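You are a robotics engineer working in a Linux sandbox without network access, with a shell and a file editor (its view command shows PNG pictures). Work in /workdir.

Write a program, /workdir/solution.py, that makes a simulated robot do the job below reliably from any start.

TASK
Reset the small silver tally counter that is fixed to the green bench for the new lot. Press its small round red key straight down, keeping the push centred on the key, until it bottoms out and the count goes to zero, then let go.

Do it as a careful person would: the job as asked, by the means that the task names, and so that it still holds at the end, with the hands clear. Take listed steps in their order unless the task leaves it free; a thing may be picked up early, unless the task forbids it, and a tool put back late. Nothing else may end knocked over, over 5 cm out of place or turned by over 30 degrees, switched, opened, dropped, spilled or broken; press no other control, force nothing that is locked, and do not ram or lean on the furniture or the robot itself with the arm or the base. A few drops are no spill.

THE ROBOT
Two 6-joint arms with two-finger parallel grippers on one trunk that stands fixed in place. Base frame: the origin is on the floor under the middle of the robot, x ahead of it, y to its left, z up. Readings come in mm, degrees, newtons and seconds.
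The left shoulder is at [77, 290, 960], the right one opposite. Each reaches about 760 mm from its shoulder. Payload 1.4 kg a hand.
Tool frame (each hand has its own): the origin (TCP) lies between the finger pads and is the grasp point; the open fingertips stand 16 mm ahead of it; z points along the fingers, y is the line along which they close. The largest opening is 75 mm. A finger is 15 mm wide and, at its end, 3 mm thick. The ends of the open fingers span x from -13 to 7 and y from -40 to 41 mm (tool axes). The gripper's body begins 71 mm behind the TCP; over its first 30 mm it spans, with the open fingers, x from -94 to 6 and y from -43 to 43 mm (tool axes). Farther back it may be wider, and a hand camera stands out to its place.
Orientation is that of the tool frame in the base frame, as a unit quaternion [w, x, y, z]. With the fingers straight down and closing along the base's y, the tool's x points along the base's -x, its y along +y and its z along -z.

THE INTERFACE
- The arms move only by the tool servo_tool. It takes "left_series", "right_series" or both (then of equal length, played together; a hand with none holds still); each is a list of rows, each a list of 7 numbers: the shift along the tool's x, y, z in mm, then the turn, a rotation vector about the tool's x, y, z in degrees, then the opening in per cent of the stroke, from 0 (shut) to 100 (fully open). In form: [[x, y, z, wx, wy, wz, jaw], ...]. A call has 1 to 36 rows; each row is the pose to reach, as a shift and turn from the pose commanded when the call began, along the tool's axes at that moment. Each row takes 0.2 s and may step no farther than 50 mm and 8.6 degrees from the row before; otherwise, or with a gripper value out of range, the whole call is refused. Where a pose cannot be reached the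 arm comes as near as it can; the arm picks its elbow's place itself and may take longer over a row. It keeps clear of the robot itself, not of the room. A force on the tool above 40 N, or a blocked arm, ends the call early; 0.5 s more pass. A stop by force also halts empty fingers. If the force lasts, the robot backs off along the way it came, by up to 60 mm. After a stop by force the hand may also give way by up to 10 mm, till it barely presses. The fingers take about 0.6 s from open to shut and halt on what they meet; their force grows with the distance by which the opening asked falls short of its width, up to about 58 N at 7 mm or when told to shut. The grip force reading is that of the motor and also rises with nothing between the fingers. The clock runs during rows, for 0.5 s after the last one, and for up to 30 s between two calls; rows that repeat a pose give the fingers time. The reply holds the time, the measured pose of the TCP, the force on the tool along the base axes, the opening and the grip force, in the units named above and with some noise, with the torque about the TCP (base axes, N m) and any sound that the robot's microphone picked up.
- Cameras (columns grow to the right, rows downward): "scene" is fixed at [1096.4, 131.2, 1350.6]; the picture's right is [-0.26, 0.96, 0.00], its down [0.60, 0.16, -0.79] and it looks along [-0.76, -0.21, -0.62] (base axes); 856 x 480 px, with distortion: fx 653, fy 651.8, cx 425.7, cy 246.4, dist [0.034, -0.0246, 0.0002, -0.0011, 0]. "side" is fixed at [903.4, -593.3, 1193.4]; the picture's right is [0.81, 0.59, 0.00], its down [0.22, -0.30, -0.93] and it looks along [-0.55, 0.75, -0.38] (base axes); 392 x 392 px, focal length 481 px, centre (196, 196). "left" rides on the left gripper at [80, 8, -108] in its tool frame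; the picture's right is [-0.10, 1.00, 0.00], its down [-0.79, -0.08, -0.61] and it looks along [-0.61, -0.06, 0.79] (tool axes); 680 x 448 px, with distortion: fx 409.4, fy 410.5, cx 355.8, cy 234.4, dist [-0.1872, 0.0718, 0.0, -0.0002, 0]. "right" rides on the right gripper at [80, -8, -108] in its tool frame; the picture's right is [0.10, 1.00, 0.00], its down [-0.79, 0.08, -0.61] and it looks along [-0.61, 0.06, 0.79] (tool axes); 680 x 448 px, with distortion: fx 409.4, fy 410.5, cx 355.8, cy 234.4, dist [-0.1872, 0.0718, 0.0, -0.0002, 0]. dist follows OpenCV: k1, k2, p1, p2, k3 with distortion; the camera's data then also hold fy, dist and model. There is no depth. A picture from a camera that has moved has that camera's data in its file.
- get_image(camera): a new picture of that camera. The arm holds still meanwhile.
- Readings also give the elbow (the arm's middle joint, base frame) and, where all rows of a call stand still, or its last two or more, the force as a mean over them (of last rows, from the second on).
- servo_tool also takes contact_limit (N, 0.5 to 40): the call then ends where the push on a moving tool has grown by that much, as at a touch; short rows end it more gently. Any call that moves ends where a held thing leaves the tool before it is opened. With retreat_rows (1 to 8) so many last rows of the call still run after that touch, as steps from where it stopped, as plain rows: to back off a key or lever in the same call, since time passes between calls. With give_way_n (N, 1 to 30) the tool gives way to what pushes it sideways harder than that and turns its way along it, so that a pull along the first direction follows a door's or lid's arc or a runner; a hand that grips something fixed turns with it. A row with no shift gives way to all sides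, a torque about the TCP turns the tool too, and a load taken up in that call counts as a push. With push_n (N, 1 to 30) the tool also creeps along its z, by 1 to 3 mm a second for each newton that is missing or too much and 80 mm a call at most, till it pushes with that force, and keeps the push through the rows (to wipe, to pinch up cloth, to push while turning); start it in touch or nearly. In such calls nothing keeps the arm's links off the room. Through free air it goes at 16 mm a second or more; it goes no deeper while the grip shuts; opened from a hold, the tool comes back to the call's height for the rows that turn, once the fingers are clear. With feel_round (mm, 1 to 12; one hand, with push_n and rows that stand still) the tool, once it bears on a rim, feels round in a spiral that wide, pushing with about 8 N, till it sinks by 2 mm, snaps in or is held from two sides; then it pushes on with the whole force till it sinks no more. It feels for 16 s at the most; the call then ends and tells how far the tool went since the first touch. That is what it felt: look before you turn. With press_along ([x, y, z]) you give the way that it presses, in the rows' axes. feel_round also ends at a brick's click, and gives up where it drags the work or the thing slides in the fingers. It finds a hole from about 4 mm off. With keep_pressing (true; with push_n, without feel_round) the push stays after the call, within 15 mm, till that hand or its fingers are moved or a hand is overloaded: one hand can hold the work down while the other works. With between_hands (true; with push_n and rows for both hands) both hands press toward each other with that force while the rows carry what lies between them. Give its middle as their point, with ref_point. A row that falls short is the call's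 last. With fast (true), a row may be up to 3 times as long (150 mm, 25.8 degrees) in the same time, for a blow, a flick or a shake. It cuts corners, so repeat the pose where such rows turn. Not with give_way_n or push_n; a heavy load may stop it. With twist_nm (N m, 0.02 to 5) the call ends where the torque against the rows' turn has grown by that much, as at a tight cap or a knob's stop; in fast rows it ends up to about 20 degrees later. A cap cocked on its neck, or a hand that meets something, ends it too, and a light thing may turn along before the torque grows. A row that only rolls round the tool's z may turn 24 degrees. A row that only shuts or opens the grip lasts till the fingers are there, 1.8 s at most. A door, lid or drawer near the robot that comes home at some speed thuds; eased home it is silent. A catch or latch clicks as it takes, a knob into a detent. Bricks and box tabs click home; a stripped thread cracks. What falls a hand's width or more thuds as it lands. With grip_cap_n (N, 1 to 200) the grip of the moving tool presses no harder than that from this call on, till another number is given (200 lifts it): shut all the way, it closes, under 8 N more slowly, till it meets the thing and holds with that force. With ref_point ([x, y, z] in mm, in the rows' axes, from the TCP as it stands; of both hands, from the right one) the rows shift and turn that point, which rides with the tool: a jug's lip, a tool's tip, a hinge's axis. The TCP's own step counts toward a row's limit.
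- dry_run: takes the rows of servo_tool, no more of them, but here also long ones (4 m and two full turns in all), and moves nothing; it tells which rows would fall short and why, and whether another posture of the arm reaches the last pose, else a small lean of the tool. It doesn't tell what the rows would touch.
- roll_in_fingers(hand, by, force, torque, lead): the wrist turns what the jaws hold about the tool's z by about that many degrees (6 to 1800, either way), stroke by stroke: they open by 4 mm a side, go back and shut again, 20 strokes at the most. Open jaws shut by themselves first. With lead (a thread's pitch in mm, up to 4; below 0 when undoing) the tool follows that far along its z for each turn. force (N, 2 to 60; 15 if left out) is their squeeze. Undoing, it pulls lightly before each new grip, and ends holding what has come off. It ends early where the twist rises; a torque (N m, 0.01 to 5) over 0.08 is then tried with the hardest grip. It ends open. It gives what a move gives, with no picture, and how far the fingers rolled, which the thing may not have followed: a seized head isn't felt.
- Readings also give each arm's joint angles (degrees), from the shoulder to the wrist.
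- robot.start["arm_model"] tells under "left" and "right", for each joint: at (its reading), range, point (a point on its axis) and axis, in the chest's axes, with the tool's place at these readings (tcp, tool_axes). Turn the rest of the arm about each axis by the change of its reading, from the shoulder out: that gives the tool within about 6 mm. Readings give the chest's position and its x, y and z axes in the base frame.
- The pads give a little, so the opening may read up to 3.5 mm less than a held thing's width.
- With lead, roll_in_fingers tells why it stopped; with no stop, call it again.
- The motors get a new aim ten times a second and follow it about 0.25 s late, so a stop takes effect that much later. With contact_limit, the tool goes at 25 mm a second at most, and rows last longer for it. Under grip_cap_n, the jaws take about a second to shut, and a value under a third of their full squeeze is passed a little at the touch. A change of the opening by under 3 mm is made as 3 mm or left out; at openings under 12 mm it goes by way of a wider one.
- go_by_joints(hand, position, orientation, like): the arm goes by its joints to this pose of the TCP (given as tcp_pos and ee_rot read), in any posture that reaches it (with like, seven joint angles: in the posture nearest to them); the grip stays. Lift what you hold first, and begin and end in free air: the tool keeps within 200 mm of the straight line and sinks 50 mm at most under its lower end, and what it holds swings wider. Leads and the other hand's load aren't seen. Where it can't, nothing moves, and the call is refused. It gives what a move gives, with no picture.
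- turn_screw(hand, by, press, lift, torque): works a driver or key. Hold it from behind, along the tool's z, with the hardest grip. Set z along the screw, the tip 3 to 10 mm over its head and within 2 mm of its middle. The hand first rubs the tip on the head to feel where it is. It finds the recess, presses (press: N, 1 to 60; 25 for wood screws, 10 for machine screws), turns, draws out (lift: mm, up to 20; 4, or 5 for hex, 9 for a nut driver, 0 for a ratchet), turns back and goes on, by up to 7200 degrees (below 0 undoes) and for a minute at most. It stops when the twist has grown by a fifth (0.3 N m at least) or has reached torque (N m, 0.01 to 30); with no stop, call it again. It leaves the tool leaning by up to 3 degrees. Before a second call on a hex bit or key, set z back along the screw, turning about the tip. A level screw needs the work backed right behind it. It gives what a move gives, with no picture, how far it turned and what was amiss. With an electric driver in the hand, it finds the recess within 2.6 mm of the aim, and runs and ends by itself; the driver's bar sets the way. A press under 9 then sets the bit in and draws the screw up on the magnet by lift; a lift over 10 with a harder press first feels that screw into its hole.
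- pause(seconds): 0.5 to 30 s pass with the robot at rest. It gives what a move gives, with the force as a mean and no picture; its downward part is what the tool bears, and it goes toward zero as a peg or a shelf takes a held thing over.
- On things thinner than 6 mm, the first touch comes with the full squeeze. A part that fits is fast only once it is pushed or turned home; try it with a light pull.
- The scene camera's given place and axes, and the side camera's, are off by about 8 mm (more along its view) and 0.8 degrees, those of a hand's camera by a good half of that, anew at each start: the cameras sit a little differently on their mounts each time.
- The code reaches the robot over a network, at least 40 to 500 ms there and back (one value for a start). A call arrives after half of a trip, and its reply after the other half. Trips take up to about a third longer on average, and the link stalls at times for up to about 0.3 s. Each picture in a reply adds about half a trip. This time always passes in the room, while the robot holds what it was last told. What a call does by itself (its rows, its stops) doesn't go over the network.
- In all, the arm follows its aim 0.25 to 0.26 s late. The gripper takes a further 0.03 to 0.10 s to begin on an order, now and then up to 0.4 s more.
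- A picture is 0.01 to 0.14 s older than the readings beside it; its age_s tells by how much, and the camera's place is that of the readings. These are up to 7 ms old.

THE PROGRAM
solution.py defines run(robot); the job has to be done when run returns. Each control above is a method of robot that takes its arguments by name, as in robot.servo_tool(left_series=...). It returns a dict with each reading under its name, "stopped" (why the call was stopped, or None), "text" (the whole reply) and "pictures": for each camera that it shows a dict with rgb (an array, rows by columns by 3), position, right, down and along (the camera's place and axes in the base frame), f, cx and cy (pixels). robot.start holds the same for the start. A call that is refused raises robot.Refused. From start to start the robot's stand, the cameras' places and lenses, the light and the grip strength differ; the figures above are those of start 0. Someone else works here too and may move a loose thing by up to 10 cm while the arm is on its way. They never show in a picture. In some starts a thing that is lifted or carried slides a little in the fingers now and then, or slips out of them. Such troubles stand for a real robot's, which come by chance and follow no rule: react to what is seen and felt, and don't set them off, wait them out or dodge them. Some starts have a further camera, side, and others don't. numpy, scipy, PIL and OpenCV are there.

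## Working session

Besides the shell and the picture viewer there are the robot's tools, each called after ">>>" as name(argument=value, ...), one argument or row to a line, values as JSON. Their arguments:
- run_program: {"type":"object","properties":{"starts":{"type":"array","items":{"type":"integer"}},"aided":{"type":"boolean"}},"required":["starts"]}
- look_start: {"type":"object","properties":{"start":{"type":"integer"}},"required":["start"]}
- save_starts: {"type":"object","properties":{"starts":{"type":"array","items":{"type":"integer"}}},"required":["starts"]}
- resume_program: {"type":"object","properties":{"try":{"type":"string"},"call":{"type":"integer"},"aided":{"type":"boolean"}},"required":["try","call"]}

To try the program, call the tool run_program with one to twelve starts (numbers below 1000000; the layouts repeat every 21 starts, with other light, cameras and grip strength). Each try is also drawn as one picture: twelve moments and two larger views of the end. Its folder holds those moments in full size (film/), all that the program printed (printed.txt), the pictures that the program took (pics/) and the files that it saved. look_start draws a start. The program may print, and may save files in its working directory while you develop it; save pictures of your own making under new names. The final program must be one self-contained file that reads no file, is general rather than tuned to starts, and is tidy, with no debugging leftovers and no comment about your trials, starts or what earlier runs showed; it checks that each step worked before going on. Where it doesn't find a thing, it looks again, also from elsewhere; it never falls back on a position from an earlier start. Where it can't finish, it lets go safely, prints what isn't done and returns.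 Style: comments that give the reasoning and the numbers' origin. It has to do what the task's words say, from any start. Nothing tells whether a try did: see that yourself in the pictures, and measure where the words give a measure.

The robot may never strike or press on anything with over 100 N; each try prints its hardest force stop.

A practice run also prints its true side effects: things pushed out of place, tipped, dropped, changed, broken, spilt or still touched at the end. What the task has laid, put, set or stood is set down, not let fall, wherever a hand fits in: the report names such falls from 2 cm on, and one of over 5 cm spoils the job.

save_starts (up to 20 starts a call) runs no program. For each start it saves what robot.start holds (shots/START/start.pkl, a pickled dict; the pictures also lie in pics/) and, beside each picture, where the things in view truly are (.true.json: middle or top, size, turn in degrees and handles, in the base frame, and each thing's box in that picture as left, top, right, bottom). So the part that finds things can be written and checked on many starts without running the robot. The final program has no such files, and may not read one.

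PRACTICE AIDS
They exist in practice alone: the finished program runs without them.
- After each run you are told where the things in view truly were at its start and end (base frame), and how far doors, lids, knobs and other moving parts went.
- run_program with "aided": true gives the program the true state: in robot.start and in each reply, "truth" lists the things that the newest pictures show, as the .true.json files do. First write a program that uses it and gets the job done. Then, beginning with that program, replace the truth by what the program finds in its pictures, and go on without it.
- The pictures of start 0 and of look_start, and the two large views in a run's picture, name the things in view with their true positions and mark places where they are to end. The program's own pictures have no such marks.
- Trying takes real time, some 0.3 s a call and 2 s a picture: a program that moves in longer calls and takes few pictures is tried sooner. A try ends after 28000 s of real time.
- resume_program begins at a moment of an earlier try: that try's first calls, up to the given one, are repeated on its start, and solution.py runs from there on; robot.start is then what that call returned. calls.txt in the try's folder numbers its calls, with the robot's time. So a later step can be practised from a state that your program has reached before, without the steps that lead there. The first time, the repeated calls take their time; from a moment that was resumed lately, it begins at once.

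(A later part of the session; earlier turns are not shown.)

```bash
cd /workdir && ls -R src dev | head -60 && cat src/a_head.py && cat src/d_arm.py && cat dev/exp1.py
```

```text
dev:
calib2.py
calib_counter.py
calib_finger.py
common.py
exp1.py
fitk.py
geo.py
kin.py
lib.py
sheet.py
sheet_a.png
sheet_b.png
sheet_c.png
test_scene.py
v2.png
v5.png
z.png
zf.png
zoom.py
zoom_right.png
zoom_scene.png
zoom_side.png

src:
a_head.py
b_vision.py
d_arm.py
"""Reset the tally counter: press its red key straight down until it bottoms out, then let go.

The key lies near the end of the right arm's reach, so the hand comes in slanted and presses
with the lower edge of its shut fingertips.  The motors' readings are centimetres off and the
key is 11 mm wide, so the fingertip is steered by the hand's camera, which sees both of them.
Lengths are in mm, angles in degrees, forces in N.
"""
from dataclasses import dataclass

import cv2
import numpy as np
from scipy.ndimage import gaussian_filter, gaussian_filter1d, map_coordinates
from scipy.optimize import least_squares
from scipy.spatial.transform import Rotation

UP = np.array([0.0, 0.0, 1.0])


class Unfinished(Exception):
    """The job can't go on from here; the message says why."""


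def rotation(vector):
    return Rotation.from_rotvec(vector, degrees=True).as_matrix()


def turn_of(matrix):
    return Rotation.from_matrix(matrix).as_rotvec(degrees=True)


def unit(v):
    return v / np.linalg.norm(v, axis=-1, keepdims=True)


# --------------------------------------------------------------------------------------- arm

BASE, SHOULDER, ELBOW, PITCH, YAW, ROLL = range(6)
REAL_JOINTS = [0, 1, 3, 4, 5, 6]        # the third of the seven readings is a dummy


class Arm:
    """The right arm, commanded joint by joint through its kinematic model."""

    def __init__(self, robot):
        self.robot = robot
        start = robot.start
        model = start["arm_model"]["right"]
        chest, chest_axes = np.array(start["chest position"]), np.array(start["chest axes"]).T
        self.rest = np.array(model["at"])[REAL_JOINTS]
        self.limits = np.array(model["range"])[REAL_JOINTS]
        self.points = np.array(model["point"])[REAL_JOINTS] @ chest_axes.T + chest
        self.axes = unit(np.array(model["axis"])[REAL_JOINTS] @ chest_axes.T)
        self.tool_axes = Rotation.from_matrix(chest_axes @ np.array(model["tool_axes"]).T).as_matrix()
        self.tcp = chest_axes @ model["tcp"] + chest
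        self.command = self.rest.copy()
        self.jaw = 100.0
        self.read(start)

    def read(self, reply):
        self.reply = reply
        self.angles = np.array(reply["right_joint angles"], float)[REAL_JOINTS]

    def pose(self, angles):
        """The tool's axes and the TCP at these joint angles."""
        axes, tcp = self.tool_axes, self.tcp
        turns = rotation(self.axes * (angles - self.rest)[:, None])
        for turn, point in zip(turns[::-1], self.points[::-1]):
            axes, tcp = turn @ axes, turn @ (tcp - point) + point
        return axes, tcp

    def send(self, path, jaw=None):
        """Play a list of joint commands, one row each."""
        self.jaw = self.jaw if jaw is None else jaw
        axes, tcp = self.pose(self.command)
        rows = [[*map(float, axes.T @ (p - tcp)), *map(float, turn_of(axes.T @ a)), float(self.jaw)]
                for a, p in map(self.pose, path)]
        self.read(self.robot.servo_tool(right_series=rows))
        self.command = np.array(path[-1], float)


import pickle
np.set_printoptions(precision=2,suppress=True,linewidth=200)
def run(robot):
    A=Arm(robot);LOG=[]
    def go(q,n=1,hold=0,jaw=None,tag=''):
        q=np.array(q,float);A.send([A.command+(q-A.command)*min(1,k/n) for k in range(1,n+1+hold)],jaw)
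        print(tag,'cmd',q,'q',A.angles,'lag',q-A.angles,A.reply['right_grip_width'],A.reply['right_grasp_force'])
        LOG.append(dict(side='right',tag=tag,r=A.reply,q=q))
    def snap(tag): LOG.append(dict(side=None,cam='right',tag=tag,r=robot.get_image(camera='right')))
    go([22,44,44,60,90,0],10,tag='look')
    q=np.array([20,62,33,30,90,42.])
    go(q,8,tag='pre')
    a,p=A.pose(q);x,y,z,w=Rotation.from_matrix(a).as_quat()
    t=A.reply['t']
    r=robot.go_by_joints(hand='right',position=list(p),orientation=[w,x,y,z],like=[q[0],q[1],0,*q[2:]]);A.read(r);print(r['text'],t);print('lag',q-A.angles)
    snap('a')
    for jaw in (60,30,16,8,0):
        go(q,1,3,jaw,'jaw');snap('jaw')
    for j,st,n in ((PITCH,.2,9),(YAW,.2,7),(SHOULDER,.3,9),(ELBOW,.3,8),(BASE,.2,5),(ROLL,.3,4)):
        for d in [st]*n+[-st]*(2*n)+[st]*n:
            q=q.copy();q[j]+=d;go(q,tag=f'j{j}')
    pickle.dump(LOG,open('log.pkl','wb'))
```

```bash
cd /workdir && cat src/b_vision.py
```

```text
# ---------------------------------------------------------------------------------- pictures

class View:
    """One picture with its camera.  `axes` and `place` take camera to base coordinates."""

    def __init__(self, picture):
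        self.rgb = np.asarray(picture["rgb"], np.float32)
        self.axes = Rotation.from_matrix(
            np.c_[picture["right"], picture["down"], picture["along"]]).as_matrix()
        self.place = np.array(picture["position"], float)
        self.focal = np.array([picture["f"], picture.get("fy", picture["f"])], float)
        self.centre = np.array([picture["cx"], picture["cy"]], float)
        self.dist = np.array(picture.get("dist", np.zeros(5)), float)
        self.smooth = gaussian_filter(self.rgb, (0.6, 0.6, 0))
        r, g, b = np.moveaxis(self.smooth, 2, 0)
        # One channel for each part, in which that part is brighter than what surrounds it.
        self.red = r - (g + b) / 2
        self.dark = -(r + g + b) / 3
        self.pale_green = -0.5 * self.dark + g - (r + b) / 2

    def project(self, points):
        x, y = points[..., 0] / points[..., 2], points[..., 1] / points[..., 2]
        k1, k2, p1, p2, k3 = self.dist
        r2 = x * x + y * y
        k = 1 + r2 * (k1 + r2 * (k2 + r2 * k3))
        bent = np.stack([x * k + 2 * p1 * x * y + p2 * (r2 + 2 * x * x),
                         y * k + 2 * p2 * x * y + p1 * (r2 + 2 * y * y)], -1)
        return bent * self.focal + self.centre

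    def ray(self, pixel):
        normal = ((np.asarray(pixel, float) - self.centre) / self.focal).reshape(1, 1, 2)
        return unit(np.r_[cv2.undistortPoints(normal, np.eye(3), self.dist)[0, 0], 1.0])

    def holds(self, pixels, margin):
        size = np.array(self.rgb.shape[1::-1])
        return np.all((pixels >= margin) & (pixels <= size - 1 - margin), -1)


def sample(channel, pixels):
    return map_coordinates(channel, [pixels[..., 1], pixels[..., 0]], order=1, mode="nearest")


def step_across(channel, pixels, normals, reach):
    """How much brighter the channel is just inside an outline than just outside it."""
    return sample(channel, pixels - reach * normals) - sample(channel, pixels + reach * normals)


def find_edges(channel, pixels, normals, reach):
    """The steepest fall along each outward normal, to a fraction of a pixel, and its slope."""
    step = 0.25
    along = np.arange(-reach - 1, reach + 1.01, step)
    profiles = sample(channel, pixels[:, None] + along[:, None] * normals[:, None])
    fall = -gaussian_filter1d(profiles, 2, order=1, mode="nearest") / step
    before, here, after = fall[:, :-2], fall[:, 1:-1], fall[:, 2:]
    peaks = np.where((here >= before) & (here > after), here, 0)
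    best = np.argmax(peaks * np.exp(-0.5 * (along[1:-1] / reach) ** 2), 1)
    a, b, c, slope = (m[np.arange(len(best)), best] for m in (before, here, after, peaks))
    between = np.clip(0.5 * (a - c) / np.minimum(a - 2 * b + c, -1e-6), -1, 1)
    return pixels + (along[best + 1] + between * step)[:, None] * normals, slope


def outline(view, cloud, axes, origin, spacing=1.5):
    """Evenly spaced points on a convex body's outline: in the body, in the picture, normals."""
    pixels = view.project(cloud @ axes.T + origin)
    first = cv2.convexHull(pixels.astype(np.float32), returnPoints=False)[:, 0]
    second = np.roll(first, -1)
    sides = pixels[second] - pixels[first]
    ends = np.cumsum(np.linalg.norm(sides, axis=1))
    at = np.linspace(0, ends[-1], max(16, int(ends[-1] / spacing)) + 2)[1:-1]
    k = np.searchsorted(ends, at)
    share = (1 - (ends[k] - at) / np.linalg.norm(sides[k], axis=1))[:, None]
    points = cloud[first[k]] * (1 - share) + cloud[second[k]] * share
    seen = pixels[first[k]] + share * sides[k]
    normals = unit(sides[k, ::-1] * [1, -1])
    normals *= np.sign(np.sum(normals * (seen - pixels[first].mean(0)), 1))[:, None]
    return points, seen, normals


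def covered(pixels, shape, margin):
    shape = cv2.convexHull(shape.astype(np.float32))
    return np.array([cv2.pointPolygonTest(shape, (float(u), float(v)), True) > -margin
                     for u, v in pixels])


# ----------------------------------------------------------------------------------- counter
# The counter's own frame: the origin is the middle of the red key's top at rest, x points to
# the display, y to the black count key, z up.  The sizes were measured in close pictures.

SCALE = 1.0
KEY_GAP = 25.0 * SCALE
RED_RADIUS, BLACK_RADIUS, KEY_FILLET = 5.69 * SCALE, 8.84 * SCALE, 1.35 * SCALE
KEY_HEIGHT = 8.8 * SCALE
KEY_STROKE = 5.0
DISPLAY_X, DISPLAY_Y, DISPLAY_Z = np.array([24.46, 38.95]) * SCALE, np.array([-4.37, 31.87]) * SCALE, -9.3 * SCALE


def key_cloud(y, radius, top):
    angles = np.linspace(0, 2 * np.pi, 48, endpoint=False)
    rings = [(radius, -KEY_HEIGHT)] + [
        (radius - KEY_FILLET * (1 - np.cos(a)), top - KEY_FILLET * (1 - np.sin(a)))
        for a in np.radians([0, 30, 60, 90])]
    return np.vstack([np.c_[r * np.cos(angles), y + r * np.sin(angles), np.full(48, z)]
                      for r, z in rings])


RED_KEY = key_cloud(0.0, RED_RADIUS, 0.0)
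BLACK_KEY = key_cloud(KEY_GAP, BLACK_RADIUS, -0.25)
DISPLAY = np.array([[x, y, DISPLAY_Z] for x in DISPLAY_X for y in DISPLAY_Y])
RED_MIDDLE = -KEY_HEIGHT / 2 * UP


@dataclass
class Sighting:
    """The counter's frame in a view's camera coordinates, and how well the outlines agreed."""
    view: View
    axes: np.ndarray
    origin: np.ndarray
    sunk: float = 0.0
    agreement: tuple = (0.0, 0.0, 0.0)          # share of the outline: red, black, display

    def in_base(self):
        return self.view.axes @ self.axes, self.view.place + self.view.axes @ self.origin

    def pixels(self, points):
        return self.view.project(points @ self.axes.T + self.origin)

    def elevation(self):
        return np.degrees(np.arcsin(-unit(self.origin) @ self.axes[:, 2]))


def red_spots(view):
    """Middle and area of each compact patch that is red, not orange or brown."""
    r, g, b = np.moveaxis(view.smooth, 2, 0)
    mask = (r - g > 25) & (r > 1.35 * g) & (g - b < 0.4 * (r - g)) & (b - g < 0.6 * (r - g))
    count, labels, stats, _ = cv2.connectedComponentsWithStats(mask.astype(np.uint8))
    spots = []
    for k in range(1, count):
        if not 10 <= stats[k, cv2.CC_STAT_AREA] <= 6000:
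            continue
        rows, columns = np.nonzero(labels == k)
        redness = view.red[rows, columns]
        # The key tints the shiny case around it; half of its own redness leaves that out.
        core = np.c_[columns, rows][redness > 0.5 * np.percentile(redness, 90)]
        if len(core) < 8:
            continue
        short, long = np.sqrt(np.abs(np.linalg.eigvalsh(np.cov(core.T))))
        if long < 2.2 * short and len(core) > 0.7 * 4 * np.pi * short * long:
            spots.append((core.mean(0), len(core)))
    return spots


def pair_with_black_key(view, spot, axes, distance, turns, scales):
    """Hold the red key on its spot; try turns about the vertical and distances for the black."""
    ray = view.ray(spot)
    turned = axes @ rotation(np.outer(turns, UP))
    middles = distance * np.multiply.outer(scales, ray)[:, None] + KEY_GAP * turned[:, :, 1]
    # The black key's outline hardly changes its shape over so short a way: shift one copy.
    _, shape, normals = outline(view, BLACK_KEY - [0, KEY_GAP, 0] - RED_MIDDLE, axes, ray * distance)
    pixels = view.project(middles)[:, :, None] + (shape - spot) / scales[:, None, None, None]
    reach = max(1.2, 0.12 * np.ptp(shape[:, 0]) / 2)
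    inside = -sample(view.dark, pixels - reach * normals)
    outside = -sample(view.dark, pixels + reach * normals)
    scores = np.clip((outside - inside) / (outside + inside + 20), -0.2, 0.2).mean(-1) / 0.2
    i, j = np.unravel_index(np.argmax(scores), scores.shape)
    return scores[i, j], turned[j], ray * distance * scales[i] - turned[j] @ RED_MIDDLE


def settle_on_display(view, axes, origin):
    """Try leans and turns about the red key until the display's edges fit.

    A hand's readings may be 10 degrees off, which moves the display by more than the fine fit
    can take in.  Leans about the line of sight are made up for by the black key's place.
    """
    middle = origin + axes @ RED_MIDDLE
    black = view.project(middle + KEY_GAP * axes[:, 1])
    best = (-np.inf, axes, origin)
    for swing in np.arange(-15, 15.1, 2.5):
        swung = rotation(swing * axes[:, 2]) @ axes
        now, wanted = view.project(middle + KEY_GAP * swung[:, 1]) - view.project(middle), black - view.project(middle)
        twist = np.degrees(np.arctan2(now[0] * wanted[1] - now[1] * wanted[0], now @ wanted))
        swung = rotation(twist * unit(middle)) @ swung
        moved = middle * np.linalg.norm(now) / np.linalg.norm(wanted)
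        for lean in np.arange(-13, 13.1, 1.0):
            tried = swung @ rotation([0, lean, 0])
            if abs(twist) > 13:
                continue
            place = moved - tried @ RED_MIDDLE
            _, pixels, normals = outline(view, DISPLAY, tried, place)
            score = np.clip(step_across(view.pale_green, pixels, normals, 1.2), -12, 12).mean()
            if score > best[0]:
                best = (score, tried, place)
    return best[1], best[2]


def fit_counter(view, axes, origin, trust, sunk=None, finger=None):
    """Fit the outlines of both keys and of the display to the picture's edges.

    `trust` is how far (degrees) the given axes may be off.  With `sunk`, a first guess, the
    red key's travel is fitted too.  `finger` is the outline of a fingertip that hides edges.
    """
    def pose(x):
        return axes @ rotation(x[:3]), origin + x[3:6]

    # Unknowns: turn, shift, the key's travel, and how much blur swells each of three outlines.
    x = np.zeros(10)
    x[6] = sunk or 0.0
    for reach in (4.0, 3.0, 2.0, 1.5):
        sunk_before = float(np.clip(x[6], 0, KEY_HEIGHT - 2))
        clouds = (key_cloud(0.0, RED_RADIUS, -sunk_before), BLACK_KEY, DISPLAY)
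        in_front = [] if finger is None else [finger]
        matches = []
        for cloud, channel in zip(clouds, (view.red, view.dark, view.pale_green)):
            points, pixels, normals = outline(view, cloud, *pose(x))
            free = view.holds(pixels, 3)
            for shape in in_front:
                free &= ~covered(pixels, shape, 3)
            if cloud is DISPLAY and Sighting(view, *pose(x)).elevation() < 14:
                free[:] = False                     # seen edge on, it is a mere line
            in_front.append(pixels)
            edges, slope = find_edges(channel, pixels[free], normals[free], reach)
            matches.append((points[free], edges, normals[free], np.clip(slope / 12, 0, 1)))

        def gaps(x):
            turned, place = pose(x)
            result = []
            for part, (points, edges, normals, _) in enumerate(matches):
                if part == 0:
                    rides = np.clip((points[:, 2] + KEY_HEIGHT) / (KEY_HEIGHT - sunk_before - KEY_FILLET), 0, 1)
                    points = points - np.outer(rides * (x[6] - sunk_before), UP)
                pixels = view.project(points @ turned.T + place)
                result.append(np.sum((pixels - edges) * normals, 1) + x[7 + part])
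            return result

        def misfit(x):
            tolerance = reach / 5
            soft = [m[3] * np.sign(g) * np.sqrt(np.log1p((g / tolerance) ** 2)) * tolerance
                    for g, m in zip(gaps(x), matches)]
            # Neighbouring edge points share their errors, so a prior's sigma counts as 0.7 px.
            return np.concatenate(soft + [0.7 * x[:3] / trust, x[3:6] / 100,
                                          [x[6] * (10 if sunk is None else 0.01)], 3 * x[7:]])

        x = least_squares(misfit, x, method="lm", max_nfev=150).x
    agreement = tuple(float(np.mean((np.abs(g) < 0.8) & (m[3] > 0.2))) if len(g) >= 8 else 0.0
                      for g, m in zip(gaps(x), matches))
    return Sighting(view, *pose(x), float(x[6]), agreement)


def counter_candidates(view):
    """Red spots with a larger dark key at the right distance beside them, the best first."""
    found = []
    for spot, area in red_spots(view):
        ray = view.ray(spot)
        level = view.axes.T
        _, shape, _ = outline(view, RED_KEY - RED_MIDDLE, level, ray * 300)
        distance = 300 * np.sqrt(cv2.contourArea(shape.astype(np.float32)) / area)
        score, axes, origin = pair_with_black_key(
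            view, spot, level, distance, np.arange(0, 360, 4.0), np.geomspace(0.8, 1.25, 19))
        if score > 0.45:
            found.append((score, Sighting(view, axes, origin)))
    return [sighting for _, sighting in sorted(found, key=lambda f: -f[0])]


def find_counter(view):
    """The counter anywhere in a hand's picture, borne out by both keys and the display."""
    for rough in counter_candidates(view)[:4]:
        sighting = fit_counter(view, *settle_on_display(view, rough.axes, rough.origin), trust=6)
        red, black, display = sighting.agreement
        if red > 0.7 and black > 0.55 and display > 0.45:
            return sighting
    return None


def follow_counter(view, last, finger=None, sunk=None):
    """The counter in a new picture, near where the last sighting and the readings put it."""
    axes, key = last.in_base()
    axes, origin = view.axes.T @ axes, view.axes.T @ (key - view.place)
    middle = origin + axes @ (RED_MIDDLE - UP * (sunk or 0.0) / 2)
    expected = view.project(middle)
    size = 2 * RED_RADIUS * view.focal[0] / middle[2]
    spots = [s for s, area in red_spots(view)
             if np.linalg.norm(s - expected) < 3 * size and 0.2 < area / size ** 2 < 2]
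    if not spots:
        return None
    spot = min(spots, key=lambda s: np.linalg.norm(s - expected))
    origin = origin + view.ray(spot) * np.linalg.norm(middle) - middle
    _, _, origin = pair_with_black_key(
        view, view.project(origin + axes @ RED_MIDDLE), axes,
        np.linalg.norm(origin + axes @ RED_MIDDLE), np.zeros(1), np.geomspace(0.88, 1.14, 27))
    sighting = fit_counter(view, axes, origin, 1.0, sunk, finger)
    red, black, _ = sighting.agreement
    return sighting if red > 0.55 and black > 0.5 else None
```

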